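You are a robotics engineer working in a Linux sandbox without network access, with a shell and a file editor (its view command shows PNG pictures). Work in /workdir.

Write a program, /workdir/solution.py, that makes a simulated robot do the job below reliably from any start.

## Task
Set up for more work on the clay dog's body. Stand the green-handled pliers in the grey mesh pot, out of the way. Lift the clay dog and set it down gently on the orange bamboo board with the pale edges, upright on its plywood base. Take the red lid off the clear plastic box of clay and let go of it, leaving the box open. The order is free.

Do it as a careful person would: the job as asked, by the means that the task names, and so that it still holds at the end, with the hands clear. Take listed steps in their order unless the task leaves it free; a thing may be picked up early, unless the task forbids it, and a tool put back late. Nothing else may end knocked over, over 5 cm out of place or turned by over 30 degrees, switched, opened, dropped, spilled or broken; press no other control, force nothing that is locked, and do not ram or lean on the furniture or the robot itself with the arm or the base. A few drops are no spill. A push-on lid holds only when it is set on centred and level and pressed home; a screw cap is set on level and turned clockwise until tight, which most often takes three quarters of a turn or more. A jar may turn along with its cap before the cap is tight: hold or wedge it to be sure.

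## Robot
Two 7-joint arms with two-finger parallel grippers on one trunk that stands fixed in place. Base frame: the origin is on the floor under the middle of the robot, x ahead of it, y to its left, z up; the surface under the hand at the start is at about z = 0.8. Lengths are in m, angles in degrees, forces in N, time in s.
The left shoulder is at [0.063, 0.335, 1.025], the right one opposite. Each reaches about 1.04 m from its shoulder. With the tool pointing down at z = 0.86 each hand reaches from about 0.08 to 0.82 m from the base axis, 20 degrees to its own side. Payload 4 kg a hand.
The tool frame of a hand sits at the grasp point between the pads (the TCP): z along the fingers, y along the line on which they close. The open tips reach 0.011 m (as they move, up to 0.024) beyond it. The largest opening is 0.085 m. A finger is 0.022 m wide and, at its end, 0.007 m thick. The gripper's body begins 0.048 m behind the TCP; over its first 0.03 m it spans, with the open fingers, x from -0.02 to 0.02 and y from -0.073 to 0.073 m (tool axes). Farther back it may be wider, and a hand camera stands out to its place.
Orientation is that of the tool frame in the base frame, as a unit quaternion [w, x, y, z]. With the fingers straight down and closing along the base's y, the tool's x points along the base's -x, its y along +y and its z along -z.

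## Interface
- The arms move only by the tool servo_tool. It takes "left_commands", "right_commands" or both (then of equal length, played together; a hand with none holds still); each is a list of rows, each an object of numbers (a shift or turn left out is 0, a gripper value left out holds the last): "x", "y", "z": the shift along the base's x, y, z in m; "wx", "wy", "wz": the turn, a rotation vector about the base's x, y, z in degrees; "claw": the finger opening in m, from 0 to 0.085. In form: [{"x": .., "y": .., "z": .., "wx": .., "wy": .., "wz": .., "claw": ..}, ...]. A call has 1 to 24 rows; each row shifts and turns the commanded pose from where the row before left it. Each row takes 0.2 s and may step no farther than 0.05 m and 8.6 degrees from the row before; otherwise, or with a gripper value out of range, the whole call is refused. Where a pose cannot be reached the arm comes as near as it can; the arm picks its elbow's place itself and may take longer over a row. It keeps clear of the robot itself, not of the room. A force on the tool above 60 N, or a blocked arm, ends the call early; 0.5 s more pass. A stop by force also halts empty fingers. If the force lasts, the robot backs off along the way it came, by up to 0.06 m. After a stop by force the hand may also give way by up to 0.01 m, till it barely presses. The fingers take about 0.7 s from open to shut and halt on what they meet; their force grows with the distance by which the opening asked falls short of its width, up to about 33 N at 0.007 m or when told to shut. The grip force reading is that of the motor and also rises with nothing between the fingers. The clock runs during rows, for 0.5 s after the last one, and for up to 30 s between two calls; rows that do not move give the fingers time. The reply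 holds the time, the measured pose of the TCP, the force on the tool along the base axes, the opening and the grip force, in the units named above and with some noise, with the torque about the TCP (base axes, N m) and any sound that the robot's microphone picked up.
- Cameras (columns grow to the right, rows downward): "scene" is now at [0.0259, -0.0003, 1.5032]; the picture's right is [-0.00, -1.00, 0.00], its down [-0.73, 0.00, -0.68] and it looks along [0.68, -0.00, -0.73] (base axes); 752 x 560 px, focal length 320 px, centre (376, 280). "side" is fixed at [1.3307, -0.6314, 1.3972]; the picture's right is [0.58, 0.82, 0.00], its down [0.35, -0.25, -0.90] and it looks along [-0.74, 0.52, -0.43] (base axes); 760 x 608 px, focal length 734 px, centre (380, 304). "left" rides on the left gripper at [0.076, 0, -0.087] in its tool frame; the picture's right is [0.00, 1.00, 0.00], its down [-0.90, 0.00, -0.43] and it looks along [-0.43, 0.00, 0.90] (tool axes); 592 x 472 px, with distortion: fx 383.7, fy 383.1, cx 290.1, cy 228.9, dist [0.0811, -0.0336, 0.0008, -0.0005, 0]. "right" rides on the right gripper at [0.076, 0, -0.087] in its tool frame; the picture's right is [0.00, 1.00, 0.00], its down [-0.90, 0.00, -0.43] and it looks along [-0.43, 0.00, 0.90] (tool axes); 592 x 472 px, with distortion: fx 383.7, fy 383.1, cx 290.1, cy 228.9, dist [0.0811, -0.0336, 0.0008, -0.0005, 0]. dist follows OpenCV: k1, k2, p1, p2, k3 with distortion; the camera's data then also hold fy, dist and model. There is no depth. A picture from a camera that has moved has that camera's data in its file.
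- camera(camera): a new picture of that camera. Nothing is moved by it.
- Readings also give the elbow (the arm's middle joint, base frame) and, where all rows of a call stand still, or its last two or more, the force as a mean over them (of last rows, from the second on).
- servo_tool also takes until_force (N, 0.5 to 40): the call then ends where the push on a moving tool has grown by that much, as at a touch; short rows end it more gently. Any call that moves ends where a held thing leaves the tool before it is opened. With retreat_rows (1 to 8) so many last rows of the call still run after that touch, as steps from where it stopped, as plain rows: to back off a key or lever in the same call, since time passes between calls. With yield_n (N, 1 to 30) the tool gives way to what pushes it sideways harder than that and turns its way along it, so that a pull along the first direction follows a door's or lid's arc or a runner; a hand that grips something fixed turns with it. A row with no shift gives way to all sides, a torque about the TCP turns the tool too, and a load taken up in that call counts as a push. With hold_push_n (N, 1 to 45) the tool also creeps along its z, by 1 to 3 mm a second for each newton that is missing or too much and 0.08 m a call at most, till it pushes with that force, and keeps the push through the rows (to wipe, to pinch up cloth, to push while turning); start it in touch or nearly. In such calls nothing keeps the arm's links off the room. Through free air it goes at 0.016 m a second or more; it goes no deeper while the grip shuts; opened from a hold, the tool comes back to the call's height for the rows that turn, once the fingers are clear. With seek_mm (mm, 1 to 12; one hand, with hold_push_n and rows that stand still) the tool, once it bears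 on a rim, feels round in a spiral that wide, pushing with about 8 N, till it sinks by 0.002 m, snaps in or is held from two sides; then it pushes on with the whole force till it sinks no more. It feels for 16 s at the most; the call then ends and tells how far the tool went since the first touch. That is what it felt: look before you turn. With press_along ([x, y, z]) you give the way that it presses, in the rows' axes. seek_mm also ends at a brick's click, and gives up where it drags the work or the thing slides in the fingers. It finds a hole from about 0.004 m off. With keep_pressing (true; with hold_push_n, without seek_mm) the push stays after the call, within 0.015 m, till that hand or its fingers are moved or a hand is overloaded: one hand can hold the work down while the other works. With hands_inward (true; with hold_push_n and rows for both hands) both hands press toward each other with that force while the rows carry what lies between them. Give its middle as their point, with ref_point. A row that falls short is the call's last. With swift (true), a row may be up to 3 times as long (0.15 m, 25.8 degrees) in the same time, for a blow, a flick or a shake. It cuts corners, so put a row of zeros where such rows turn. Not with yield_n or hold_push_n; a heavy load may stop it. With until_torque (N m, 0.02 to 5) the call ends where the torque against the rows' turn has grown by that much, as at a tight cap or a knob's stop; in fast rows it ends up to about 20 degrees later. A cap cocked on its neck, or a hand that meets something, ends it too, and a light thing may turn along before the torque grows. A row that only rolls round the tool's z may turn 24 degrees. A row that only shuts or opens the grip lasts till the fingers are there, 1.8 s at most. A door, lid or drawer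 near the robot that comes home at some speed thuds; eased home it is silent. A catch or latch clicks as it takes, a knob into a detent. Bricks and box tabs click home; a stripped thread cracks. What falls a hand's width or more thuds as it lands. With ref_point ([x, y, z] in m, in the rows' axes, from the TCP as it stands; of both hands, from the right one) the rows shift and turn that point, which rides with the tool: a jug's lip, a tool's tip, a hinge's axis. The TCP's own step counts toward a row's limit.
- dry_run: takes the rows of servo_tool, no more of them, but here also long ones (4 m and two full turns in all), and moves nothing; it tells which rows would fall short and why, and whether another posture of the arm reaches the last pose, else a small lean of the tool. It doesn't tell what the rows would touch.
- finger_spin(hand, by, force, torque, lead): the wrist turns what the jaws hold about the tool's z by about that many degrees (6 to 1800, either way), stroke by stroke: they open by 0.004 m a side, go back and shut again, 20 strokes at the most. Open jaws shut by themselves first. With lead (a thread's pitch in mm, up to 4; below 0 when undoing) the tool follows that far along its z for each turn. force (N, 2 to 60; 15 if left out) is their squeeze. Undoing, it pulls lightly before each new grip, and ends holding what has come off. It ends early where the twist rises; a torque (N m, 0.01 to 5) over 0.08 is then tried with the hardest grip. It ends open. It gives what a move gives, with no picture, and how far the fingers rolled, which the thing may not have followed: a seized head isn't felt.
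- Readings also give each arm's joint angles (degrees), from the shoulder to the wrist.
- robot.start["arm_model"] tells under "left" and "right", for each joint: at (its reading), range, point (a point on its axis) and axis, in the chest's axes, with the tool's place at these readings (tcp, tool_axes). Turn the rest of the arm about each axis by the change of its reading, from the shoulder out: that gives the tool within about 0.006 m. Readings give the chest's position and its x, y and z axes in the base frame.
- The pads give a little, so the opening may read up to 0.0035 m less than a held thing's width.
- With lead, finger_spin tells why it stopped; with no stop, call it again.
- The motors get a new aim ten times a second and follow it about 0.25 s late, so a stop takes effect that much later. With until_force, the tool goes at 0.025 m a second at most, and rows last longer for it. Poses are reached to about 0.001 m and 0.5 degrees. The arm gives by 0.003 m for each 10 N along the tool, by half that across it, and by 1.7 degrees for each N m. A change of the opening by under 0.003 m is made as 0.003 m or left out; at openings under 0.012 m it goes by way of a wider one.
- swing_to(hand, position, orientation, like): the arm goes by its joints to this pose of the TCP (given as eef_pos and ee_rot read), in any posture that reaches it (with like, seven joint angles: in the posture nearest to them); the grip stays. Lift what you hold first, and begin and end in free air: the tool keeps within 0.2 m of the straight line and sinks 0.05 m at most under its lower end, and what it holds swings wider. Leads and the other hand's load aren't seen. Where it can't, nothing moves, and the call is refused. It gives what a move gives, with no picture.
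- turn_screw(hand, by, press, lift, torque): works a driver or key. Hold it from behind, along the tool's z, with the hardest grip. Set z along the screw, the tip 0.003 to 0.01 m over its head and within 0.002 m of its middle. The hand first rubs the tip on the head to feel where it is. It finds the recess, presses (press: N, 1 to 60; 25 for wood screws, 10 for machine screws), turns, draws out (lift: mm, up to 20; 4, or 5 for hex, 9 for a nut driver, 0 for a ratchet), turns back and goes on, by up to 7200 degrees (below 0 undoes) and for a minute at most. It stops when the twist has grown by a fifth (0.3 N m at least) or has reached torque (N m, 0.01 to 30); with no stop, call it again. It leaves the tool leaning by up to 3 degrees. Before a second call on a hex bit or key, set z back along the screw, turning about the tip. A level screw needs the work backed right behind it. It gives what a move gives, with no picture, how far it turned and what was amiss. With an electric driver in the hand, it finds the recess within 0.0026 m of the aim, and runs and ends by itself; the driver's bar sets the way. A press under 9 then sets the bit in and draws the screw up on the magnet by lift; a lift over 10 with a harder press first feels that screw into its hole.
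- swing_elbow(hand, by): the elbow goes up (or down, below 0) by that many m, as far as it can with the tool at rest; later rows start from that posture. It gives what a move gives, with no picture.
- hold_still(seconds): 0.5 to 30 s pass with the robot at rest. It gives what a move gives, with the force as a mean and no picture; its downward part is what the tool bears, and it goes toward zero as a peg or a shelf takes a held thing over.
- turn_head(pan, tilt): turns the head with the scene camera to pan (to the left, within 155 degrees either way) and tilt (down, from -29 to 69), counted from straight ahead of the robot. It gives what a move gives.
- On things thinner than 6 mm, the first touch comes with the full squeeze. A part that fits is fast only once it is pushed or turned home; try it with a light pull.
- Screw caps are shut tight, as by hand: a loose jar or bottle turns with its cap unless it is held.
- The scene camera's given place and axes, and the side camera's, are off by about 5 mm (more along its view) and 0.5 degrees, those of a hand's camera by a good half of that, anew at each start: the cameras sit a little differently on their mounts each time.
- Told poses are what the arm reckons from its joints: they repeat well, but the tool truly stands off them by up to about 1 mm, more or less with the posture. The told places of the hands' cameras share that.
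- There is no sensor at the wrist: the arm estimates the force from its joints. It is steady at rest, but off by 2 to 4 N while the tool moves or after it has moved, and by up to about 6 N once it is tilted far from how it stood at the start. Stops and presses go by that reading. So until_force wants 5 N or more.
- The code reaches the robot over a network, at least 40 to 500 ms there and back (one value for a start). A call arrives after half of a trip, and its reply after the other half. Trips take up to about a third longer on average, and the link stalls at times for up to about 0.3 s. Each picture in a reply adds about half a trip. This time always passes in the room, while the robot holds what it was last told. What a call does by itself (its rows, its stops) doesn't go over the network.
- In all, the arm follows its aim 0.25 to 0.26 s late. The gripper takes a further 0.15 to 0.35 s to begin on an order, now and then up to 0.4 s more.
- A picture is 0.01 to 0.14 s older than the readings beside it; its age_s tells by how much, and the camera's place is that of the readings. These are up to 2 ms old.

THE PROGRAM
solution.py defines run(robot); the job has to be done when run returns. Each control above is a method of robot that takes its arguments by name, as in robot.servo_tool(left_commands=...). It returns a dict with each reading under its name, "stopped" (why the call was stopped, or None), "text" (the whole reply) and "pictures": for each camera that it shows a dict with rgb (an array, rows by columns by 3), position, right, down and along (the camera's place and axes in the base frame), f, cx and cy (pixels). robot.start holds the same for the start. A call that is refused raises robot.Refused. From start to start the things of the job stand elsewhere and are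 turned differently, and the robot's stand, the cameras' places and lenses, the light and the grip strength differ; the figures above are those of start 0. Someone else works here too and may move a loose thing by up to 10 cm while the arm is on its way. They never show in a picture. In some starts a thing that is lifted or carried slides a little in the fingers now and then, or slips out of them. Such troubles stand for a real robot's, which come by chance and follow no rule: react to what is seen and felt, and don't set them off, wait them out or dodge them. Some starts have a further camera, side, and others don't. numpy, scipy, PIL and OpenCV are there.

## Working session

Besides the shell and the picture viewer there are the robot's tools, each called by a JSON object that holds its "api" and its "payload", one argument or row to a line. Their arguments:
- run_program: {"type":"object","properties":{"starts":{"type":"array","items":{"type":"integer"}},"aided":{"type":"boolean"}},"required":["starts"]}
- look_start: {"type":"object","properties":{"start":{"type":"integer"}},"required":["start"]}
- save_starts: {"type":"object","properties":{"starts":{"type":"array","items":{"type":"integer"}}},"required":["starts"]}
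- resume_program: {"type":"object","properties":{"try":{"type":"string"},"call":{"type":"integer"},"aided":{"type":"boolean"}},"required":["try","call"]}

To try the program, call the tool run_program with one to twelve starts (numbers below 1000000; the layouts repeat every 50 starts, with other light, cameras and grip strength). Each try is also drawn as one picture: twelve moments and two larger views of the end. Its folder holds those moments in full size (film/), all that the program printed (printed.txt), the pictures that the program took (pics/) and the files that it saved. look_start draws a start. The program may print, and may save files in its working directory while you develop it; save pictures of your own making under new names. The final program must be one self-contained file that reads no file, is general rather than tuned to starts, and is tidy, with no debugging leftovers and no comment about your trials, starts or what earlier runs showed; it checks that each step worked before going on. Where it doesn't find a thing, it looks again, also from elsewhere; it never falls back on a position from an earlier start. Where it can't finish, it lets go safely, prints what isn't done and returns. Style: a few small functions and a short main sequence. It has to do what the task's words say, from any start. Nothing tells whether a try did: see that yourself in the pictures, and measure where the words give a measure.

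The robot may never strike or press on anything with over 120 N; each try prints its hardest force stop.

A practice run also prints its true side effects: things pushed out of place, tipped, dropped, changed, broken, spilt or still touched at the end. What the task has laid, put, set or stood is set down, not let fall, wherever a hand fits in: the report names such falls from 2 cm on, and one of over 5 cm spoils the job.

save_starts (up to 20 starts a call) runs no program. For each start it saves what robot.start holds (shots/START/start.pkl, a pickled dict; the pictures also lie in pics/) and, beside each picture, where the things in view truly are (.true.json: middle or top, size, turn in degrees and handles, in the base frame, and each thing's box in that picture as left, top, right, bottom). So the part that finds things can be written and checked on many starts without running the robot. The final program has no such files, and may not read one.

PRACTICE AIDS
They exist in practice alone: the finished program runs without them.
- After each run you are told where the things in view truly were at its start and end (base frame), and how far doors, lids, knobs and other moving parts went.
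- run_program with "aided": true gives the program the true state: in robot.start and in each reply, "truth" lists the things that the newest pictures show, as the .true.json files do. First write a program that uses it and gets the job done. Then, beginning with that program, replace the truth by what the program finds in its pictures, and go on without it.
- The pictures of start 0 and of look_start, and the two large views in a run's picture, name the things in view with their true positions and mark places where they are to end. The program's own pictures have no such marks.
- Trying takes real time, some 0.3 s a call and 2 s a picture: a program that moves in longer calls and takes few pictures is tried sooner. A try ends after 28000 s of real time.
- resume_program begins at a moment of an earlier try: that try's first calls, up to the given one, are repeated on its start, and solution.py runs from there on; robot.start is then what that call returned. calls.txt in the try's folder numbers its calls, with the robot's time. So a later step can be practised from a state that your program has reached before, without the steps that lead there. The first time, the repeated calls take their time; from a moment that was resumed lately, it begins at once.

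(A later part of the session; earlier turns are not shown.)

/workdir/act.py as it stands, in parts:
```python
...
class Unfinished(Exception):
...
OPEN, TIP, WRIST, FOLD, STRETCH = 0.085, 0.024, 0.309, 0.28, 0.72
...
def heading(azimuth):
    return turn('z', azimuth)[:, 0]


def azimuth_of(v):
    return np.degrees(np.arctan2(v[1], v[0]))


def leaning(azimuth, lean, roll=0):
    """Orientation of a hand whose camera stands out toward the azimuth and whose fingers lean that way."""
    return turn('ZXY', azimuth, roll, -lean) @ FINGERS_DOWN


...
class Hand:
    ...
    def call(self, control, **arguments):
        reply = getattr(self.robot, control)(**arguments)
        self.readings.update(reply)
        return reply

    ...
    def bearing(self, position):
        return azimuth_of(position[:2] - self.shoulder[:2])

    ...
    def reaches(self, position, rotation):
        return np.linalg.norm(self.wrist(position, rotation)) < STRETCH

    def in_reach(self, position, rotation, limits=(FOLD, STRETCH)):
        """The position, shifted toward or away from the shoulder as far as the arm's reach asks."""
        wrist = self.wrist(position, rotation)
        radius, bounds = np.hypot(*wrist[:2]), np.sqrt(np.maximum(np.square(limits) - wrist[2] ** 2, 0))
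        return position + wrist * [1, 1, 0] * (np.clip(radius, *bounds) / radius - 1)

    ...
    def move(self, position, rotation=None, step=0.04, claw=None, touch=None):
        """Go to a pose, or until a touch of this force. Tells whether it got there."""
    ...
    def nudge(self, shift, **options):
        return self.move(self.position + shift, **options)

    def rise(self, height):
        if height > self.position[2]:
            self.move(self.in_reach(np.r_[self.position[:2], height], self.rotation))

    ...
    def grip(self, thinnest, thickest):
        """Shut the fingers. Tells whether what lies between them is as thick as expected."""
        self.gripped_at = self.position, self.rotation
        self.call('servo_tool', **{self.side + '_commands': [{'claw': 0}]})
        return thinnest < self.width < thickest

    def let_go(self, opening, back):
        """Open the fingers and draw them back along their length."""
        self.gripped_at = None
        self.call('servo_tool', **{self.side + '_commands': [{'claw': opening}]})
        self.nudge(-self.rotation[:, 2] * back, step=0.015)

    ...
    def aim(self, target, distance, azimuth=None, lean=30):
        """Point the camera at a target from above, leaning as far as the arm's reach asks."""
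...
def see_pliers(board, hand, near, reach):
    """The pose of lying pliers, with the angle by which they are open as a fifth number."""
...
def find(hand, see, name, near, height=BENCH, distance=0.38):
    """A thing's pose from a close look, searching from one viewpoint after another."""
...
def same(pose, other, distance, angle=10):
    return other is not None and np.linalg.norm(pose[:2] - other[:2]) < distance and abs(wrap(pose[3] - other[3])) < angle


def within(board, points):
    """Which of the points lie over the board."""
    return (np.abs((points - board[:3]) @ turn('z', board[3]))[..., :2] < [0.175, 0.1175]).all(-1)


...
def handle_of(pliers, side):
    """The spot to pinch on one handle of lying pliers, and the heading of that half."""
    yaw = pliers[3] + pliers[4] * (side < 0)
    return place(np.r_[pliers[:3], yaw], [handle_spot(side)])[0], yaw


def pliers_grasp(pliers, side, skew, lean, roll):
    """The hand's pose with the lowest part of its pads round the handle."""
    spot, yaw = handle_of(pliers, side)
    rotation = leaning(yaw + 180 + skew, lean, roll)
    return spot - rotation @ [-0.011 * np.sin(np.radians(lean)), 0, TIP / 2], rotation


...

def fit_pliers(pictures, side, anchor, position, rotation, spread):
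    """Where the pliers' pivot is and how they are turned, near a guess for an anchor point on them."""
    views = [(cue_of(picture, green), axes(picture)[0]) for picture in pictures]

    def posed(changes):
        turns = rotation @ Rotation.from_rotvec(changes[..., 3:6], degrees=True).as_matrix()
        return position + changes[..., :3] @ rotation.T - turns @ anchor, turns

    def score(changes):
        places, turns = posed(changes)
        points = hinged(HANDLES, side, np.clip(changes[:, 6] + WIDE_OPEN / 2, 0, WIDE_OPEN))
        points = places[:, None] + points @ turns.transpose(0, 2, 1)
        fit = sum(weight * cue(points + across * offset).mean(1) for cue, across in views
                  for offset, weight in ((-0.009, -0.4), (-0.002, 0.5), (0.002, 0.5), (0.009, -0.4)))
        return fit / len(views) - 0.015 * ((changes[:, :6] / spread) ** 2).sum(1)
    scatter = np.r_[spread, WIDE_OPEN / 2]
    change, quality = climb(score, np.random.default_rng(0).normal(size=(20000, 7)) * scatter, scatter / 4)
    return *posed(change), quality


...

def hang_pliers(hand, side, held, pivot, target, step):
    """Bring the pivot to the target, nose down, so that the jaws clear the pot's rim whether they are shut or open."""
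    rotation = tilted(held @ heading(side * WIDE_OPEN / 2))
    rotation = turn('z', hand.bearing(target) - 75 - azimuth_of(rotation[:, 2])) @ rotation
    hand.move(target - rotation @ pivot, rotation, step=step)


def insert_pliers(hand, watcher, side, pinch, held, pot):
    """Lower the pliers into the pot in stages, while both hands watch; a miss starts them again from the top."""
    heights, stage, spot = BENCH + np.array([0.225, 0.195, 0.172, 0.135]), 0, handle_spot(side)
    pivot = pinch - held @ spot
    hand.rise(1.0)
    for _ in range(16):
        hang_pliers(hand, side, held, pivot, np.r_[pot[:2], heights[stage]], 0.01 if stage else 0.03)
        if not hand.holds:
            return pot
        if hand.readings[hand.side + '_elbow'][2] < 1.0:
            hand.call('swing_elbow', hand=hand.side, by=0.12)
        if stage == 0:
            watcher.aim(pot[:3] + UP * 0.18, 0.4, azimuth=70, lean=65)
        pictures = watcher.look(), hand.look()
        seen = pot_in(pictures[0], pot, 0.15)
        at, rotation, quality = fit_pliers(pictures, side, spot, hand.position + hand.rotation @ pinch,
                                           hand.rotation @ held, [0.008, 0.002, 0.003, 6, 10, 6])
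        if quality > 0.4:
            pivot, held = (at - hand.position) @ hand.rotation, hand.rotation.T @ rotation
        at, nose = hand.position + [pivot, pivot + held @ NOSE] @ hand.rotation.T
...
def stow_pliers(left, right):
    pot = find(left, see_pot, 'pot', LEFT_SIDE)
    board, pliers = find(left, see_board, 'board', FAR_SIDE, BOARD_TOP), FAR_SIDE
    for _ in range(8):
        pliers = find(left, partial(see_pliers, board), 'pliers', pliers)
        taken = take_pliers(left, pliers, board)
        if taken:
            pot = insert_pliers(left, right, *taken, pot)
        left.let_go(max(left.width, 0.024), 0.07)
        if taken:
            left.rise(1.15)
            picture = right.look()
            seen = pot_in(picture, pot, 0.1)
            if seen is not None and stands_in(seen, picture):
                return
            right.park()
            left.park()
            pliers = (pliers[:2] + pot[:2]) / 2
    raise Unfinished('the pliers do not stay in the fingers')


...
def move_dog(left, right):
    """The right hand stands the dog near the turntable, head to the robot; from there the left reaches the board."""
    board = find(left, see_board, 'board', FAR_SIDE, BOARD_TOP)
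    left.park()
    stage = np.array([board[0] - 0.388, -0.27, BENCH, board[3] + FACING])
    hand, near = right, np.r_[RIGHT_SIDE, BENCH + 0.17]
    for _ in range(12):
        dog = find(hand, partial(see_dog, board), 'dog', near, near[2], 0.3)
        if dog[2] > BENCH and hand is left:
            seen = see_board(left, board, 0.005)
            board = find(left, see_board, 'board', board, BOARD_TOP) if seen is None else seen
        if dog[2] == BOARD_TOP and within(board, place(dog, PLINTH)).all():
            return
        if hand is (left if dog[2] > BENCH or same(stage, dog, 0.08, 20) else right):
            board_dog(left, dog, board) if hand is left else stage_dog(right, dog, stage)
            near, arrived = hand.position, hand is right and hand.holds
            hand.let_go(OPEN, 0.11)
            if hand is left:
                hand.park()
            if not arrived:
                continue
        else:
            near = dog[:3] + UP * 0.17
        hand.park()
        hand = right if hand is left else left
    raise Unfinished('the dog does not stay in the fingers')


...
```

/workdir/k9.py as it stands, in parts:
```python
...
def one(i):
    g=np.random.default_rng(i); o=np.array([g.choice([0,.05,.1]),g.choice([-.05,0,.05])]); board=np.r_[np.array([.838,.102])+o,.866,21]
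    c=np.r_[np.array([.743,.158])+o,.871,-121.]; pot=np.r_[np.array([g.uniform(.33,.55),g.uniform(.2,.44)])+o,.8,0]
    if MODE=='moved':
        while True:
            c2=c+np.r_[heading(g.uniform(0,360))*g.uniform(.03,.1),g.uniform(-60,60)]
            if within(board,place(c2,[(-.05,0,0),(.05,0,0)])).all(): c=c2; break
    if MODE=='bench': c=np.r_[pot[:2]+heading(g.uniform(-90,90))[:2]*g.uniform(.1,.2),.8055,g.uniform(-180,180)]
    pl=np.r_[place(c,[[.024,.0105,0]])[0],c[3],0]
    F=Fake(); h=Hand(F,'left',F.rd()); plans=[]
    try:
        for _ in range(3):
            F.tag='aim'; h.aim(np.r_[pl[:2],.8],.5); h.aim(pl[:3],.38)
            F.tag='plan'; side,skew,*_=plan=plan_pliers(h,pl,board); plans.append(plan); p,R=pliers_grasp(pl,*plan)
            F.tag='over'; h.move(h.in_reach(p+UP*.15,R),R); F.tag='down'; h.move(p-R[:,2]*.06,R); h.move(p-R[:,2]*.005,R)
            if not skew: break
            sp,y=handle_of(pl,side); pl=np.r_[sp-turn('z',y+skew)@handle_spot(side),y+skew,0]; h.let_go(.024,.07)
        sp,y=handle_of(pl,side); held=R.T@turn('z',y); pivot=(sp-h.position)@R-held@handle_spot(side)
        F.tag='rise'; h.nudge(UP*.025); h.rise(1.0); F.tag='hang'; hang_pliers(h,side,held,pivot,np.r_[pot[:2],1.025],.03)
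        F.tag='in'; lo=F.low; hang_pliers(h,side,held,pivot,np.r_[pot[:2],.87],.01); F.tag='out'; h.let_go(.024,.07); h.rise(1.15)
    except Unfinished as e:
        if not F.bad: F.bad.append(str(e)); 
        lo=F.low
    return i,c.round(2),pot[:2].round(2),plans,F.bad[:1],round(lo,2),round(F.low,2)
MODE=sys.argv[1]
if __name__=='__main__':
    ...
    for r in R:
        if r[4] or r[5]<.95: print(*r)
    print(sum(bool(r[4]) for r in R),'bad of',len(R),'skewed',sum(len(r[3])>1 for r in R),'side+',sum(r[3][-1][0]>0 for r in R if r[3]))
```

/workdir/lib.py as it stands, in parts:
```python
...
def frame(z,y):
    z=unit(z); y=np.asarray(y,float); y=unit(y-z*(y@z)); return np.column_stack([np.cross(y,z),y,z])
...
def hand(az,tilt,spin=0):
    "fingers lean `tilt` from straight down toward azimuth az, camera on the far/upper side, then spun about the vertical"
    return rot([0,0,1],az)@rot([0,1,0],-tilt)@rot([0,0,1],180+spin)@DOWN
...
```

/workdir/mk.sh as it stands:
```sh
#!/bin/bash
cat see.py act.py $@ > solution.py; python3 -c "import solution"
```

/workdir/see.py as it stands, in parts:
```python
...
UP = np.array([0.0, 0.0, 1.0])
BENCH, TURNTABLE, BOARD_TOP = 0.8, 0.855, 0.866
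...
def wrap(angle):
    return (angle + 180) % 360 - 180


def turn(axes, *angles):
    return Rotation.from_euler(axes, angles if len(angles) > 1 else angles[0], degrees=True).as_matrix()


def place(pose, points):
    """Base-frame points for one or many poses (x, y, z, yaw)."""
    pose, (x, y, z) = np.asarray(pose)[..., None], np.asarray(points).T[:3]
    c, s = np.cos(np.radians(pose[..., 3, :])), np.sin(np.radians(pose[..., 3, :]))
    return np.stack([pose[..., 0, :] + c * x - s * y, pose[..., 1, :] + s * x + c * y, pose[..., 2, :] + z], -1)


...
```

```bash
cd /workdir && python3 - <<'E'
s=open('act.py').read()
def rep(a,b):
    global s
    assert s.count(a)==1,(s.count(a),a)
    s=s.replace(a,b)
a=s.index("def pliers_grasp"); b=s.index("def fit_pliers")
s=s[:a]+'''def pliers_grasp(pliers, side, lean, roll):
    """The hand's pose with the lowest part of its pads round the handle."""
    spot, yaw = handle_of(pliers, side)
    rotation = leaning(yaw + 180, lean, roll)
    return spot - rotation @ [-0.011 * np.sin(np.radians(lean)), 0, TIP / 2], rotation


def plan_pliers(hand, pliers, board):
    """The handle and the least lean of the hand that reach it, if any. The hand may roll far only past the board's edge."""
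    options = []
    for side, lean, roll in product((-1, 1), range(-32, 1, 4), range(-26, 27, 2)):
        position, rotation = pliers_grasp(pliers, side, lean, roll)
        low_finger = position + rotation @ [0, np.copysign(0.004, -rotation[2, 1]), TIP / 2]
        free = pliers[2] > BOARD_TOP and not within(board, low_finger + np.outer([-0.013, 0.013], rotation[:, 0])).any()
        wound = abs(wrap(azimuth_of(rotation[:, 0]) - hand.bearing(position)))
        if abs(roll) <= (26 if free else 10) and wound < 163 and hand.reaches(position + UP * 0.03, rotation):
            options.append((abs(roll) * (0.5 if free else 2) - lean - 10 * free, (side, lean, roll)))
    return min(options)[1] if options else None


def sweep_pliers(hand, pliers):
    """Push the far handle round toward the robot with shut fingers, to bring it within reach."""
    side = np.copysign(1, heading(pliers[3] + 90) @ heading(hand.bearing(pliers)))
    spot, yaw = handle_of(pliers, side)
    outward = heading(yaw + 90) * side
    for lean in range(30, 66, 5):
        rotation = leaning(hand.bearing(spot), lean)
        start = spot + heading(yaw) * 0.01 + outward * 0.027 - UP * 0.003 - rotation @ [-0.011, 0, TIP]
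        if hand.reaches(start + UP * 0.04, rotation):
            break
    if hand.move(start + UP * 0.04, rotation, claw=0) and hand.move(start, step=0.005, touch=5):
        hand.nudge(-outward * 0.075, step=0.005, touch=6)


def take_pliers(hand, pliers, board):
    """Pick the pliers up by one handle. Gives its side, and the pinched spot and the pliers' axes in the tool frame."""
    plan = plan_pliers(hand, pliers, board)
    if plan is None:
        sweep_pliers(hand, pliers)
        return None
    position, rotation = pliers_grasp(pliers, *plan)
    hand.move(hand.in_reach(position + UP * 0.15, rotation), rotation)
    hand.move(position - rotation[:, 2] * 0.06, rotation, claw=0.021)
    for gap, tolerance in ((0.03, 0.015), (0, 0.008), (None, 0.008)):
        seen = see_pliers(board, hand, pliers, 0.03)
        if not same(pliers, seen, tolerance):
            break
        if gap is not None:
            pliers = seen
            position, rotation = pliers_grasp(pliers, *plan)
            if not hand.move(position - rotation[:, 2] * gap, rotation, step=0.01 if gap else 0.003, touch=5):
                hand.nudge(-rotation[:, 2] * 0.0007)
        elif hand.grip(0.007, 0.017):
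            spot, yaw = handle_of(pliers, plan[0])
            pinch = (spot - hand.position) @ rotation * [1, 0, 1]
            hand.nudge(UP * 0.025, step=0.01)
            if hand.holds:
                return plan[0], pinch, rotation.T @ turn('z', yaw)
    hand.let_go(0.024, 0.04)
    return None


'''+s[b:]
rep('''    for _ in range(8):
        pliers = find(left, partial(see_pliers, board), 'pliers', pliers)
        taken = take_pliers(left, pliers, board)
        if taken:
            pot = insert_pliers(left, right, *taken, pot)
        left.let_go(max(left.width, 0.024), 0.07)
        if taken:
''','''    for _ in range(12):
        pliers = find(left, partial(see_pliers, board), 'pliers', pliers)
        taken = take_pliers(left, pliers, board)
        if taken:
            pot = insert_pliers(left, right, *taken, pot)
            left.let_go(0.024, 0.07)
''')
open('act.py','w').write(s)
k=open('k9.py').read()
a=k.index("        for _ in range(3):"); b=k.index("        sp,y=handle_of(pl,side); held")
k=k[:a]+'''        for _ in range(7):
            F.tag='aim'; h.aim(np.r_[pl[:2],.8],.5); h.aim(pl[:3],.38)
            F.tag='plan'; plan=plan_pliers(h,pl,board); plans.append(plan)
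            if plan is None:
                F.tag='sweep'; sweep_pliers(h,pl); sd=np.copysign(1, heading(pl[3] + 90) @ heading(h.bearing(pl))); cc=place(pl,[(.03,0,0)])[0]; y=pl[3]+sd*30
                pl=np.r_[cc-heading(y)*.03,y,0]; continue
            side=plan[0]; p,R=pliers_grasp(pl,*plan)
            F.tag='over'; h.move(h.in_reach(p+UP*.15,R),R); F.tag='down'; h.move(p-R[:,2]*.06,R); h.move(p-R[:,2]*.005,R); break
        else: raise Unfinished('loop')
'''+k[b:]
k=k.replace("'skewed',sum(len(r[3])>1 for r in R),'side+',sum(r[3][-1][0]>0 for r in R if r[3])","'sweeps',np.bincount([len(r[3]) for r in R]),'side+',sum(r[3][-1][0]>0 for r in R if r[3] and r[3][-1])").replace("r[5]<.95","r[5]<.92").replace("MODE=sys","np.set_printoptions(suppress=True)\nMODE=sys")
open('k9.py','w').write(k)
E
./mk.sh dbg.py; export OMP_NUM_THREADS=1; python3 k9.py std 20; python3 k9.py moved 120; python3 k9.py bench 40
```

```text
0 bad of 20 sweeps [ 0 20] side+ 0
14 [   0.79    0.15    0.87 -115.2 ] [0.41 0.42] [None, (-1, -4, 0)] ['hang:jump'] 1.21 1.21
17 [   0.89    0.21    0.87 -108.5 ] [0.47 0.38] [None, (-1, 0, -16)] [] 0.9 0.8
26 [   0.82    0.07    0.87 -115.2 ] [0.48 0.22] [None, (-1, 0, -10)] [] 0.9 0.79
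38 [   0.78    0.1     0.87 -128.42] [0.38 0.37] [None, (-1, 0, -2)] ['hang:jump'] 1.12 1.01
42 [  0.73   0.17   0.87 -63.93] [0.43 0.46] [(-1, 0, 0)] ['hang:jump'] 1.08 1.03
57 [   0.84    0.18    0.87 -115.01] [0.43 0.45] [None, (-1, 0, -8)] [] 0.91 0.8
101 [  0.78   0.17   0.87 -64.22] [0.41 0.44] [(-1, 0, 0)] ['hang:jump'] 1.08 1.03
113 [  0.7    0.07   0.87 -61.14] [0.36 0.18] [(-1, 0, 0)] ['hang:jump'] 1.08 1.04
114 [   0.72    0.14    0.87 -103.56] [0.36 0.35] [(-1, 0, 0)] ['hang:jump'] 1.23 1.23
6 bad of 120 sweeps [ 0 35 51 31  3] side+ 0
4 [  0.58   0.33   0.81 -44.46] [0.54 0.48] [(-1, 0, 0)] ['hang:jump'] 1.08 1.01
14 [ 0.48  0.57  0.81 17.41] [0.41 0.42] [(1, 0, 0)] ['hang:jump'] 1.07 1.04
18 [ 0.64  0.08  0.81 23.01] [0.59 0.27] [(-1, 0, 0)] ['hang:[  6  58 -39  25  14 113 103]'] 1.25 1.25
26 [ 0.62  0.33  0.81 17.4 ] [0.48 0.22] [(-1, 0, 0)] ['hang:[-12  50 -27  42  -2 114 119]'] 1.29 1.29
37 [  0.58   0.35   0.81 -17.97] [0.48 0.27] [(-1, 0, 0)] ['hang:jump'] 1.08 1.02
5 bad of 40 sweeps [ 0 38  2] side+ 1
```

```bash
cd /workdir && python3 - <<'E'
k=open('k9.py').read()
k=k.replace("F.tag='hang';","F.tag='spin'; R2=turn('z',h.bearing(pot)+105-azimuth_of(h.rotation@held[:,0]))@h.rotation; h.move(h.in_reach(np.r_[pot[:2],1.08],R2),R2,step=.03); F.tag='hang';").replace("return i,c.round(2)","return (*(),i,c.round(2)").replace("round(F.low,2)\n","round(F.low,2),wrap(np.degrees(F.q)).round())\n").replace("r[5]<.92","r[5]<.95")
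open('k9.py','w').write(k)
E
export OMP_NUM_THREADS=1; python3 k9.py std 20; python3 k9.py moved 120; python3 k9.py bench 40
```

```text
4 [   0.84    0.21    0.87 -121.  ] [0.54 0.48] [(-1, 0, -22)] ['spin:[-21  54 -16  24  -6 115  32]'] 1.19 1.19 [-21.  54. -16.  24.  -6. 115.  32.]
5 [   0.84    0.21    0.87 -121.  ] [0.61 0.37] [(-1, 0, -22)] ['spin:[-12  56 -14  20  -9 114  23]'] 1.19 1.19 [-12.  56. -14.  20.  -9. 114.  23.]
7 [   0.84    0.16    0.87 -121.  ] [0.63 0.39] [(-1, 0, -24)] ['spin:[-12  57 -19  20  -7 114  20]'] 1.21 1.21 [-12.  57. -19.  20.  -7. 114.  20.]
8 [   0.84    0.11    0.87 -121.  ] [0.65 0.23] [(-1, 0, -24)] ['spin:[ -3  57 -22  21  -3 115  24]'] 1.2 1.2 [ -3.  57. -22.  21.  -3. 115.  24.]
12 [   0.79    0.11    0.87 -121.  ] [0.59 0.2 ] [(-1, 0, -16)] ['spin:[  4  54 -18  21   1 115  34]'] 1.22 1.22 [  4.  54. -18.  21.   1. 115.  34.]
13 [   0.84    0.21    0.87 -121.  ] [0.62 0.44] [(-1, 0, -22)] ['spin:[-16  56 -14  20  -8 116  27]'] 1.19 1.19 [-16.  56. -14.  20.  -8. 116.  27.]
15 [   0.84    0.21    0.87 -121.  ] [0.61 0.33] [(-1, 0, -22)] ['spin:[ -9  56 -14  20  -8 115  26]'] 1.19 1.19 [ -9.  56. -14.  20.  -8. 115.  26.]
18 [   0.84    0.16    0.87 -121.  ] [0.59 0.27] [(-1, 0, -24)] ['spin:[ -5  57 -19  21  -6 116  26]'] 1.21 1.21 [ -5.  57. -19.  21.  -6. 116.  26.]
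8 bad of 20 sweeps [ 0 20] side+ 0
0 [  0.93   0.17   0.87 -71.47] [0.49 0.21] [None, (-1, -28, 0)] ['spin:[ -1  59 -19  21  -9 116 -62]'] 1.2 1.2 [ -1.  59. -19.  21.  -9. 116. -62.]
4 [   0.91    0.24    0.87 -135.82] [0.54 0.48] [None, (-1, 0, -24)] ['spin:[-23  57 -17  20  -8 116  25]'] 1.18 1.18 [-23.  57. -17.  20.  -8. 116.  25.]
5 [   0.92    0.21    0.87 -152.86] [0.61 0.37] [None, None, (-1, 0, -20)] ['spin:[-13  56 -18  20  -3 114  23]'] 1.18 1.18 [-13.  56. -18.  20.  -3. 114.  23.]
7 [  0.93   0.16   0.87 -85.35] [0.63 0.39] [None, (-1, -32, -2)] ['spin:[ -7  60 -13  21 -18 116 -61]'] 1.17 1.17 [ -7.  60. -13.  21. -18. 116. -61.]
8 [   0.86    0.02    0.87 -134.07] [0.65 0.23] [None, None, (-1, -24, 0)] ['spin:[  7  58 -13  21  -9 116 -55]'] 1.16 1.16 [  7.  58. -13.  21.  -9. 116. -55.]
13 [  0.89   0.2    0.87 -83.36] [0.62 0.44] [None, (-1, -24, 0)] ['spin:[ -7  58  -3  21 -19 115 -59]'] 1.21 1.21 [ -7.  58.  -3.  21. -19. 115. -59.]
15 [   0.91    0.23    0.87 -163.45] [0.61 0.33] [None, None, (-1, 0, -20)] ['spin:[-11  56 -17  20  -4 115  26]'] 1.17 1.17 [-11.  56. -17.  20.  -4. 115.  26.]
24 [  0.82   0.08   0.87 -91.9 ] [0.47 0.29] [(-1, -28, -10)] ['spin:[ -1  60 -16  21 -13 115 -44]'] 1.18 1.18 [ -1.  60. -16.  21. -13. 115. -44.]
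29 [   0.93    0.1     0.87 -105.23] [0.54 0.27] [None, None, (-1, -24, 0)] ['spin:[  3  57  -8  21 -14 116 -57]'] 1.16 1.16 [  3.  57.  -8.  21. -14. 116. -57.]
32 [  0.92   0.09   0.87 -81.39] [0.56 0.24] [None, (-1, -32, 0)] ['spin:[  1  60 -11  21 -20 115 -66]'] 1.18 1.18 [  1.  60. -11.  21. -20. 115. -66.]
44 [  0.88   0.1    0.87 -78.12] [0.49 0.25] [None, (-1, -20, 0)] ['spin:[  6  56  -7  21  -9 116 -50]'] 1.21 1.21 [  6.  56.  -7.  21.  -9. 116. -50.]
45 [  0.87   0.1    0.87 -87.48] [0.55 0.38] [None, (-1, -20, 0)] ['spin:[  1  57  -6  21 -11 114 -55]'] 1.18 1.18 [  1.  57.  -6.  21. -11. 114. -55.]
50 [   0.89    0.2     0.87 -103.37] [0.61 0.38] [None, (-1, -16, -10)] ['spin:[ -6  56  -6  21 -10 116 -18]'] 1.19 1.19 [ -6.  56.  -6.  21. -10. 116. -18.]
52 [  0.91   0.16   0.87 -64.8 ] [0.56 0.32] [(-1, -32, -10)] ['spin:[ -7  60 -11  20 -21 115 -50]'] 1.19 1.19 [ -7.  60. -11.  20. -21. 115. -50.]
53 [   0.88    0.09    0.87 -101.03] [0.59 0.23] [None, (-1, -32, -2)] ['spin:[  0  60 -15  21 -16 116 -60]'] 1.18 1.18 [ -0.  60. -15.  21. -16. 116. -60.]
55 [   0.89    0.22    0.87 -171.2 ] [0.62 0.3 ] [None, None, (-1, 0, -22)] ['spin:[ -9  56 -17  20  -5 116  28]'] 1.18 1.18 [ -9.  56. -17.  20.  -5. 116.  28.]
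59 [   0.94    0.16    0.87 -168.56] [0.61 0.23] [None, None, None, (-1, 0, -18)] ['spin:[ -2  55 -26  21   6 116  31]'] 1.16 1.16 [ -2.  55. -26.  21.   6. 116.  31.]
62 [  0.83   0.09   0.87 -78.92] [0.54 0.39] [(-1, -16, -8)] ['spin:[ -2  56 -10  21  -6 115 -25]'] 1.2 1.2 [ -2.  56. -10.  21.  -6. 115. -25.]
70 [   0.87    0.14    0.87 -126.02] [0.54 0.28] [None, None, (-1, -16, 0)] ['spin:[  4  56  -6  21  -5 116 -40]'] 1.18 1.18 [  4.  56.  -6.  21.  -5. 116. -40.]
78 [   0.87    0.11    0.87 -112.65] [0.63 0.32] [None, (-1, -24, -10)] ['spin:[ -4  59 -22  21  -4 116 -37]'] 1.18 1.18 [ -4.  59. -22.  21.  -4. 116. -37.]
82 [  0.9    0.2    0.87 -68.31] [0.62 0.3 ] [(-1, -32, -10)] ['spin:[-10  61 -21  20 -12 116 -48]'] 1.18 1.18 [-10.  61. -21.  20. -12. 116. -48.]
83 [   0.89    0.07    0.87 -136.39] [0.44 0.3 ] [None, None, (-1, -20, -6)] ['spin:[  2  57 -12  21  -7 114 -40]'] 1.18 1.18 [  2.  57. -12.  21.  -7. 114. -40.]
85 [  0.9    0.05   0.87 -79.43] [0.53 0.26] [None, (-1, -28, 0)] ['spin:[  4  59 -11  21 -16 115 -63]'] 1.17 1.17 [  4.  59. -11.  21. -16. 115. -63.]
91 [   0.89    0.07    0.87 -115.2 ] [0.63 0.35] [None, None, (-1, -20, 0)] ['spin:[  3  57  -9  21  -9 115 -54]'] 1.16 1.16 [  3.  57.  -9.  21.  -9. 115. -54.]
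93 [  0.9    0.2    0.87 -89.29] [0.55 0.36] [None, (-1, -28, 0)] ['spin:[ -6  59  -5  21 -21 115 -62]'] 1.18 1.18 [ -6.  59.  -5.  21. -21. 115. -62.]
96 [   0.87    0.23    0.87 -145.66] [0.59 0.38] [None, (-1, 0, -22)] ['spin:[-14  56 -15  20  -8 115  24]'] 1.2 1.2 [-14.  56. -15.  20.  -8. 115.  24.]
98 [   0.86    0.18    0.87 -113.02] [0.57 0.27] [None, (-1, -12, -10)] ['spin:[  0  55  -9  21  -4 115  -7]'] 1.21 1.21 [  0.  55.  -9.  21.  -4. 115.  -7.]
99 [   0.91    0.15    0.87 -112.81] [0.55 0.32] [None, None, (-1, -20, 0)] ['spin:[  1  57  -6  21 -12 115 -54]'] 1.18 1.18 [  1.  57.  -6.  21. -12. 115. -54.]
100 [   0.94    0.23    0.87 -109.42] [0.56 0.32] [None, (-1, 0, -24)] ['spin:[-12  56 -23  22  -3 115  25]'] 1.16 1.16 [-12.  56. -23.  22.  -3. 115.  25.]
102 [  0.85   0.06   0.87 -61.82] [0.51 0.35] [(-1, -24, 0)] ['spin:[  1  58 -10  21 -13 114 -61]'] 1.2 1.2 [  1.  58. -10.  21. -13. 114. -61.]
109 [   0.89    0.16    0.87 -118.55] [0.57 0.38] [None, None, (-1, -16, 0)] ['spin:[  0  56  -3  21  -9 115 -44]'] 1.19 1.19 [ -0.  56.  -3.  21.  -9. 115. -44.]
31 bad of 120 sweeps [ 0 35 51 31  3] side+ 0
0 bad of 40 sweeps [ 0 38  2] side+ 1
```

```bash
cd /workdir && python3 - <<'E'
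k=open('k9.py').read()
k=k.replace("h.move(h.in_reach(np.r_[pot[:2],1.08],R2),R2,step=.03);","wp=h.shoulder+heading(h.bearing(pot))*.45; h.move(wp,step=.03); h.move(wp+UP*.05,R2,step=.03);")
k=k.replace("    print(sum(bool","    print('q spread',np.percentile([r[7] if r[7][1]>0 else wrap(r[7]*[1,-1,1,1,1,1,1]+[180,0,180,0,0,0,0]) for r in R],[0,50,100],axis=0),'low',min(r[6] for r in R))\n    print(sum(bool")
open('k9.py','w').write(k)
E
export OMP_NUM_THREADS=1; python3 k9.py std 20 | tail -12; python3 k9.py moved 120 | tail -12; python3 k9.py bench 40 | tail -12
```

```text
7 [   0.84    0.16    0.87 -121.  ] [0.63 0.39] [(-1, 0, -24)] ['hang:[-23  43 -30  47   7 115  66]'] 1.21 1.21 [-23.  43. -30.  47.   7. 115.  66.]
8 [   0.84    0.11    0.87 -121.  ] [0.65 0.23] [(-1, 0, -24)] ['hang:[ -8  43 -33  47   9 116  65]'] 1.2 1.2 [ -8.  43. -33.  47.   9. 116.  65.]
q spread [[-86.   41.  -54.   47.  -57.   91.   65. ]
 [-65.   59.  -46.5  73.5 -49.5  94.   98.5]
 [ -8.   67.  -23.   92.    9.  116.  115. ]] low 1.06
2 bad of 20 sweeps [ 0 20] side+ 0
7 [  0.93   0.16   0.87 -85.35] [0.63 0.39] [None, (-1, -32, -2)] ['spin:[-21  44 -17  51  -5 114 -29]'] 1.17 1.17 [-21.  44. -17.  51.  -5. 114. -29.]
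24 [  0.82   0.08   0.87 -91.9 ] [0.47 0.29] [(-1, -28, -10)] ['spin:[-11  45 -29  50   5 114 -11]'] 1.18 1.18 [-11.  45. -29.  50.   5. 114. -11.]
32 [  0.92   0.09   0.87 -81.39] [0.56 0.24] [None, (-1, -32, 0)] ['spin:[ -6  45 -22  50  -1 115 -32]'] 1.18 1.18 [ -6.  45. -22.  50.  -1. 115. -32.]
52 [  0.91   0.16   0.87 -64.8 ] [0.56 0.32] [(-1, -32, -10)] ['spin:[-18  45 -23  51  -4 114 -20]'] 1.19 1.19 [-18.  45. -23.  51.  -4. 114. -20.]
53 [   0.88    0.09    0.87 -101.03] [0.59 0.23] [None, (-1, -32, -2)] ['spin:[ -8  45 -25  51  -1 113 -33]'] 1.18 1.18 [ -8.  45. -25.  51.  -1. 113. -33.]
82 [  0.9    0.2    0.87 -68.31] [0.62 0.3 ] [(-1, -32, -10)] ['spin:[-16  45 -23  51  -3 114 -20]'] 1.18 1.18 [-16.  45. -23.  51.  -3. 114. -20.]
85 [  0.9    0.05   0.87 -79.43] [0.53 0.26] [None, (-1, -28, 0)] ['spin:[ -4  43 -22  50   5 115 -21]'] 1.17 1.17 [ -4.  43. -22.  50.   5. 115. -21.]
93 [  0.9    0.2    0.87 -89.29] [0.55 0.36] [None, (-1, -28, 0)] ['spin:[-14  43 -17  50   3 115 -18]'] 1.18 1.18 [-14.  43. -17.  50.   3. 115. -18.]
q spread [[-98.  38. -72.  33. -63.  84. -33.]
 [-64.  51. -43.  77. -50.  96.  99.]
 [  6.  67. -15.  99.   5. 115. 120.]] low 1.06
9 bad of 120 sweeps [ 0 35 51 31  3] side+ 0
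q spread [[-97.   37.  -73.   44.  -65.   83.   87. ]
 [-58.5  50.5 -31.5  81.  -56.5 100.  103. ]
 [-36.   64.   -3.  105.  -32.  116.  151. ]] low 1.1
0 bad of 40 sweeps [ 0 38  2] side+ 1
```

```bash
cd /workdir && sed -i 's/wp=h.shoulder+heading(h.bearing(pot))\*.45; h.move(wp,step=.03); h.move(wp+UP\*.05,R2,step=.03);/wp=h.shoulder+heading(h.bearing(pot))*float(sys.argv[3])-UP*.025; h.move(h.in_reach(wp,h.rotation),step=.03); h.move(h.in_reach(wp,R2),R2,step=.03);/' k9.py; export OMP_NUM_THREADS=1; for r in .36 .3; do python3 k9.py std 20 $r | tail -7; python3 k9.py moved 120 $r| tail -7; python3 k9.py bench 40 $r| tail -7; done
```

```text
q spread [[-81.   39.  -43.   45.  -61.   97.   88. ]
 [-58.5  55.5 -33.5  73.5 -59.  100.  103.5]
 [-40.   68.   -7.   92.  -55.  115.  120. ]] low 1.05
0 bad of 20 sweeps [ 0 20] side+ 0
q spread [[-90.   36.  -69.   33.  -78.   86.   64. ]
 [-58.   47.  -26.   77.  -58.5 103.  103.5]
 [-35.   63.   -3.   99.   -8.  116.  125. ]] low 1.09
0 bad of 120 sweeps [ 0 35 51 31  3] side+ 0
q spread [[-97.   37.  -50.   45.  -77.   92.   90. ]
 [-53.   47.  -21.5  81.5 -61.5 105.  106.5]
 [-31.   61.   -2.  105.  -46.  116.  151. ]] low 1.12
0 bad of 40 sweeps [ 0 38  2] side+ 1
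q spread [[-73.   39.  -29.   46.  -73.  102.   91. ]
 [-51.5  52.  -16.5  74.  -68.  108.5 108. ]
 [-32.   65.   -5.   92.  -62.  116.  121. ]] low 1.07
0 bad of 20 sweeps [ 0 20] side+ 0
q spread [[ -90.    34.  -112.    33.   -87.    76.    57. ]
 [ -49.5   45.    -7.    78.   -64.   113.   108. ]
 [ -27.    94.     3.    99.     9.   116.   125. ]] low 0.87
0 bad of 120 sweeps [ 0 35 51 31  3] side+ 0
q spread [[-117.    37.   -68.    45.   -90.    88.    90. ]
 [ -49.    46.5   -7.5   81.5  -67.   112.   109. ]
 [ -24.    61.     8.   108.   -36.   116.   134. ]] low 1.11
0 bad of 40 sweeps [ 0 38  2] side+ 1
```

```bash
cd /workdir && python3 - <<'E'
s=open('act.py').read()
def rep(a,b):
    global s
    assert s.count(a)==1,(s.count(a),a)
    s=s.replace(a,b)
rep('''    hand.rise(1.0)
    for _ in range(16):
''','''    fetch_pliers(hand, held, pot)
    for _ in range(16):
''')
rep('''        if hand.readings[hand.side + '_elbow'][2] < 1.0:
            hand.call('swing_elbow', hand=hand.side, by=0.12)
''','')
rep('''def hang_pliers(''','''def fetch_pliers(hand, held, pot):
    """Bring the level pliers near the robot and point them to its left, where the wrist can tip them down."""
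    hand.rise(1.0)
    near, bearing = hand.shoulder + heading(hand.bearing(pot)) * 0.38 - UP * 0.025, hand.bearing(pot)
    for rotation in hand.rotation, turn('z', bearing + 105 - azimuth_of(hand.rotation @ held[:, 0])) @ hand.rotation:
        hand.move(hand.in_reach(near, rotation), rotation, step=0.03)


def hang_pliers(''')
open('act.py','w').write(s)
E
./mk.sh dbg.py
```

```text
(no output)
```

{"api": "run_program", "payload": {
  "starts": [57,62,66,54,63],
  "aided": true
}}

```text
start 57: the program ran to its end; ended at 430 s after 218 calls; force stops 0; side effects: none; picture: runs/024_start57/film.png
truly, at the start (base frame, m): long-nosed pliers middle [0.743, 0.108, 0.871], turned -121.0 degrees; tool pot middle [0.339, 0.392, 0.849], turned 121.0 degrees; clay dog model middle [0.459, -0.47, 0.923], turned -27.0 degrees; bamboo board middle [0.838, 0.052, 0.86], turned -69.0 degrees; scrap box middle [0.42, 0.02, 0.83], turned 0.0 degrees; lid middle [0.42, 0.02, 0.859], turned 0.0 degrees; thick clay roll middle [0.418, 0.022, 0.82]
truly, at the end (base frame, m): long-nosed pliers middle [0.341, 0.41, 0.883], turned -115.0 degrees; tool pot middle [0.339, 0.392, 0.849], turned 121.0 degrees; clay dog model middle [0.814, 0.036, 0.988], turned 137.0 degrees; bamboo board middle [0.838, 0.052, 0.86], turned -69.0 degrees; scrap box middle [0.421, 0.019, 0.83], turned 0.0 degrees; pliers arm middle [0.324, 0.422, 0.91], turned to -0.0 degrees (shut 0.0, open 32.0)
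truly, parts that move: pliers arm turns from 0 (shut) to 32 (open) degrees: 0 at the start, 0 to 1 on the way, -0 at the end; plywood turntable turns from 0 (shut) to 360 (open) degrees: 0 at the start, -0.2 to 0 on the way, -0.2 at the end; left bench drawer slides from 0 (shut) to 360 (open) mm: 0 at the start, 0 to 0 on the way, 0 at the end; calipers leg turns from -10 (shut) to 70 (open) degrees: 0 at the start, 0 to 0 on the way, 0 at the end; right bench drawer slides from 0 (shut) to 360 (open) mm: 0 at the start, 0 to 0 on the way, 0 at the end; middle bench drawer slides from 0 (shut) to 360 (open) mm: 0 at the start, 0 to 0 on the way, 0 at the end

start 62: the program ran to its end; ended at 382 s after 216 calls; force stops 0; side effects: none; picture: runs/024_start62/film.png
truly, at the start (base frame, m): long-nosed pliers middle [0.743, 0.158, 0.871], turned -121.0 degrees; tool pot middle [0.372, 0.321, 0.849], turned 140.0 degrees; clay dog model middle [0.491, -0.346, 0.923], turned -108.0 degrees; bamboo board middle [0.838, 0.102, 0.86], turned -69.0 degrees; scrap box middle [0.42, 0.07, 0.83], turned 0.0 degrees; lid middle [0.42, 0.07, 0.859], turned 0.0 degrees; thick clay roll middle [0.418, 0.072, 0.82]
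truly, at the end (base frame, m): long-nosed pliers middle [0.377, 0.338, 0.883], turned -129.0 degrees; tool pot middle [0.371, 0.321, 0.849], turned 141.0 degrees; clay dog model middle [0.818, 0.083, 0.988], turned 137.0 degrees; bamboo board middle [0.835, 0.1, 0.86], turned -68.0 degrees; scrap box middle [0.42, 0.07, 0.83], turned 0.0 degrees; pliers arm middle [0.363, 0.353, 0.91], turned to -0.0 degrees (shut 0.0, open 32.0)
truly, parts that move: pliers arm turns from 0 (shut) to 32 (open) degrees: 0 at the start, 0 to 0.9 on the way, -0 at the end; plywood turntable turns from 0 (shut) to 360 (open) degrees: 0 at the start, -0.1 to 0.8 on the way, 0.8 at the end; left bench drawer slides from 0 (shut) to 360 (open) mm: 0 at the start, 0 to 0 on the way, 0 at the end; calipers leg turns from -10 (shut) to 70 (open) degrees: 0 at the start, 0 to 0 on the way, 0 at the end; right bench drawer slides from 0 (shut) to 360 (open) mm: 0 at the start, 0 to 0 on the way, 0 at the end; middle bench drawer slides from 0 (shut) to 360 (open) mm: 0 at the start, 0 to 0 on the way, 0 at the end

start 66: the program ran to its end; ended at 420 s after 234 calls; force stops 0; side effects: none; picture: runs/024_start66/film.png
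truly, at the start (base frame, m): long-nosed pliers middle [0.793, 0.158, 0.871], turned -121.0 degrees; tool pot middle [0.389, 0.28, 0.849], turned -100.0 degrees; clay dog model middle [0.45, -0.159, 0.923], turned 180.0 degrees; bamboo board middle [0.888, 0.102, 0.86], turned -69.0 degrees; scrap box middle [0.47, 0.07, 0.83], turned 0.0 degrees; lid middle [0.47, 0.07, 0.859], turned 0.0 degrees; clay strip middle [0.411, -0.206, 0.823]; thick clay roll middle [0.468, 0.072, 0.82]
truly, at the end (base frame, m): long-nosed pliers middle [0.396, 0.292, 0.882], turned -115.0 degrees; tool pot middle [0.388, 0.279, 0.849], turned -99.0 degrees; clay dog model middle [0.857, 0.079, 0.988], turned 141.0 degrees; bamboo board middle [0.888, 0.102, 0.86], turned -69.0 degrees; scrap box middle [0.47, 0.07, 0.83], turned 0.0 degrees; pliers arm middle [0.38, 0.31, 0.905], turned to -0.0 degrees (shut 0.0, open 32.0)
truly, parts that move: pliers arm turns from 0 (shut) to 32 (open) degrees: 0 at the start, 0 to 3.6 on the way, -0 at the end; plywood turntable turns from 0 (shut) to 360 (open) degrees: 0 at the start, -0.2 to 0.2 on the way, -0.2 at the end; left bench drawer slides from 0 (shut) to 360 (open) mm: 0 at the start, 0 to 0 on the way, 0 at the end; middle bench drawer slides from 0 (shut) to 360 (open) mm: 0 at the start, 0 to 0 on the way, 0 at the end; calipers leg turns from -10 (shut) to 70 (open) degrees: 0 at the start, 0 to 0 on the way, 0 at the end

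start 54: the program ran to its end; ended at 378 s after 217 calls; force stops 0; side effects: none; picture: runs/024_start54/film.png
truly, at the start (base frame, m): long-nosed pliers middle [0.793, 0.108, 0.871], turned -121.0 degrees; tool pot middle [0.538, 0.247, 0.849], turned 146.0 degrees; clay dog model middle [0.581, -0.295, 0.923], turned 180.0 degrees; bamboo board middle [0.888, 0.052, 0.86], turned -69.0 degrees; scrap box middle [0.47, 0.02, 0.83], turned 0.0 degrees; lid middle [0.47, 0.02, 0.859], turned 0.0 degrees; clay strip middle [0.542, -0.342, 0.823]; steel spatula middle [0.745, -0.188, 0.858], turned -95.0 degrees; purple clay shaper middle [0.79, -0.186, 0.858], turned -107.0 degrees
truly, at the end (base frame, m): long-nosed pliers middle [0.547, 0.259, 0.883], turned -133.0 degrees; tool pot middle [0.537, 0.246, 0.849], turned 147.0 degrees; clay dog model middle [0.861, 0.035, 0.988], turned 138.0 degrees; bamboo board middle [0.887, 0.051, 0.86], turned -68.0 degrees; scrap box middle [0.471, 0.021, 0.83], turned -1.0 degrees; pliers arm middle [0.534, 0.279, 0.908], turned to 0.9 degrees (shut 0.0, open 32.0)
truly, parts that move: pliers arm turns from 0 (shut) to 32 (open) degrees: 0 at the start, 0 to 2.2 on the way, 0.9 at the end; plywood turntable turns from 0 (shut) to 360 (open) degrees: 0 at the start, -0.1 to 0.4 on the way, 0.3 at the end; left bench drawer slides from 0 (shut) to 360 (open) mm: 0 at the start, 0 to 0 on the way, 0 at the end; calipers leg turns from -10 (shut) to 70 (open) degrees: 0 at the start, 0 to 0 on the way, 0 at the end; middle bench drawer slides from 0 (shut) to 360 (open) mm: 0 at the start, 0 to 0 on the way, 0 at the end

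start 63: the program ran to its end; ended at 369 s after 216 calls; force stops 0; side effects: none; picture: runs/024_start63/film.png
truly, at the start (base frame, m): long-nosed pliers middle [0.843, 0.108, 0.871], turned -121.0 degrees; tool pot middle [0.428, 0.345, 0.849], turned -103.0 degrees; clay dog model middle [0.599, -0.475, 0.923], turned -3.0 degrees; bamboo board middle [0.938, 0.052, 0.86], turned -69.0 degrees; scrap box middle [0.52, 0.02, 0.83], turned 0.0 degrees; lid middle [0.52, 0.02, 0.859], turned 0.0 degrees; thick clay roll middle [0.518, 0.022, 0.82]
truly, at the end (base frame, m): long-nosed pliers middle [0.435, 0.357, 0.884], turned -140.0 degrees; tool pot middle [0.428, 0.345, 0.849], turned -102.0 degrees; clay dog model middle [0.911, 0.032, 0.988], turned 137.0 degrees; bamboo board middle [0.938, 0.052, 0.86], turned -69.0 degrees; scrap box middle [0.521, 0.021, 0.83], turned -1.0 degrees; pliers arm middle [0.429, 0.349, 0.917], turned to -0.0 degrees (shut 0.0, open 32.0)
truly, parts that move: pliers arm turns from 0 (shut) to 32 (open) degrees: 0 at the start, 0 to 2.3 on the way, -0 at the end; plywood turntable turns from 0 (shut) to 360 (open) degrees: 0 at the start, 0 to 0.1 on the way, 0 at the end; left bench drawer slides from 0 (shut) to 360 (open) mm: 0 at the start, 0 to 0 on the way, 0 at the end; calipers leg turns from -10 (shut) to 70 (open) degrees: 0 at the start, 0 to 0 on the way, 0 at the end; right bench drawer slides from 0 (shut) to 360 (open) mm: 0 at the start, 0 to 0 on the way, 0 at the end; middle bench drawer slides from 0 (shut) to 360 (open) mm: 0 at the start, 0 to 0 on the way, 0 at the end
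```

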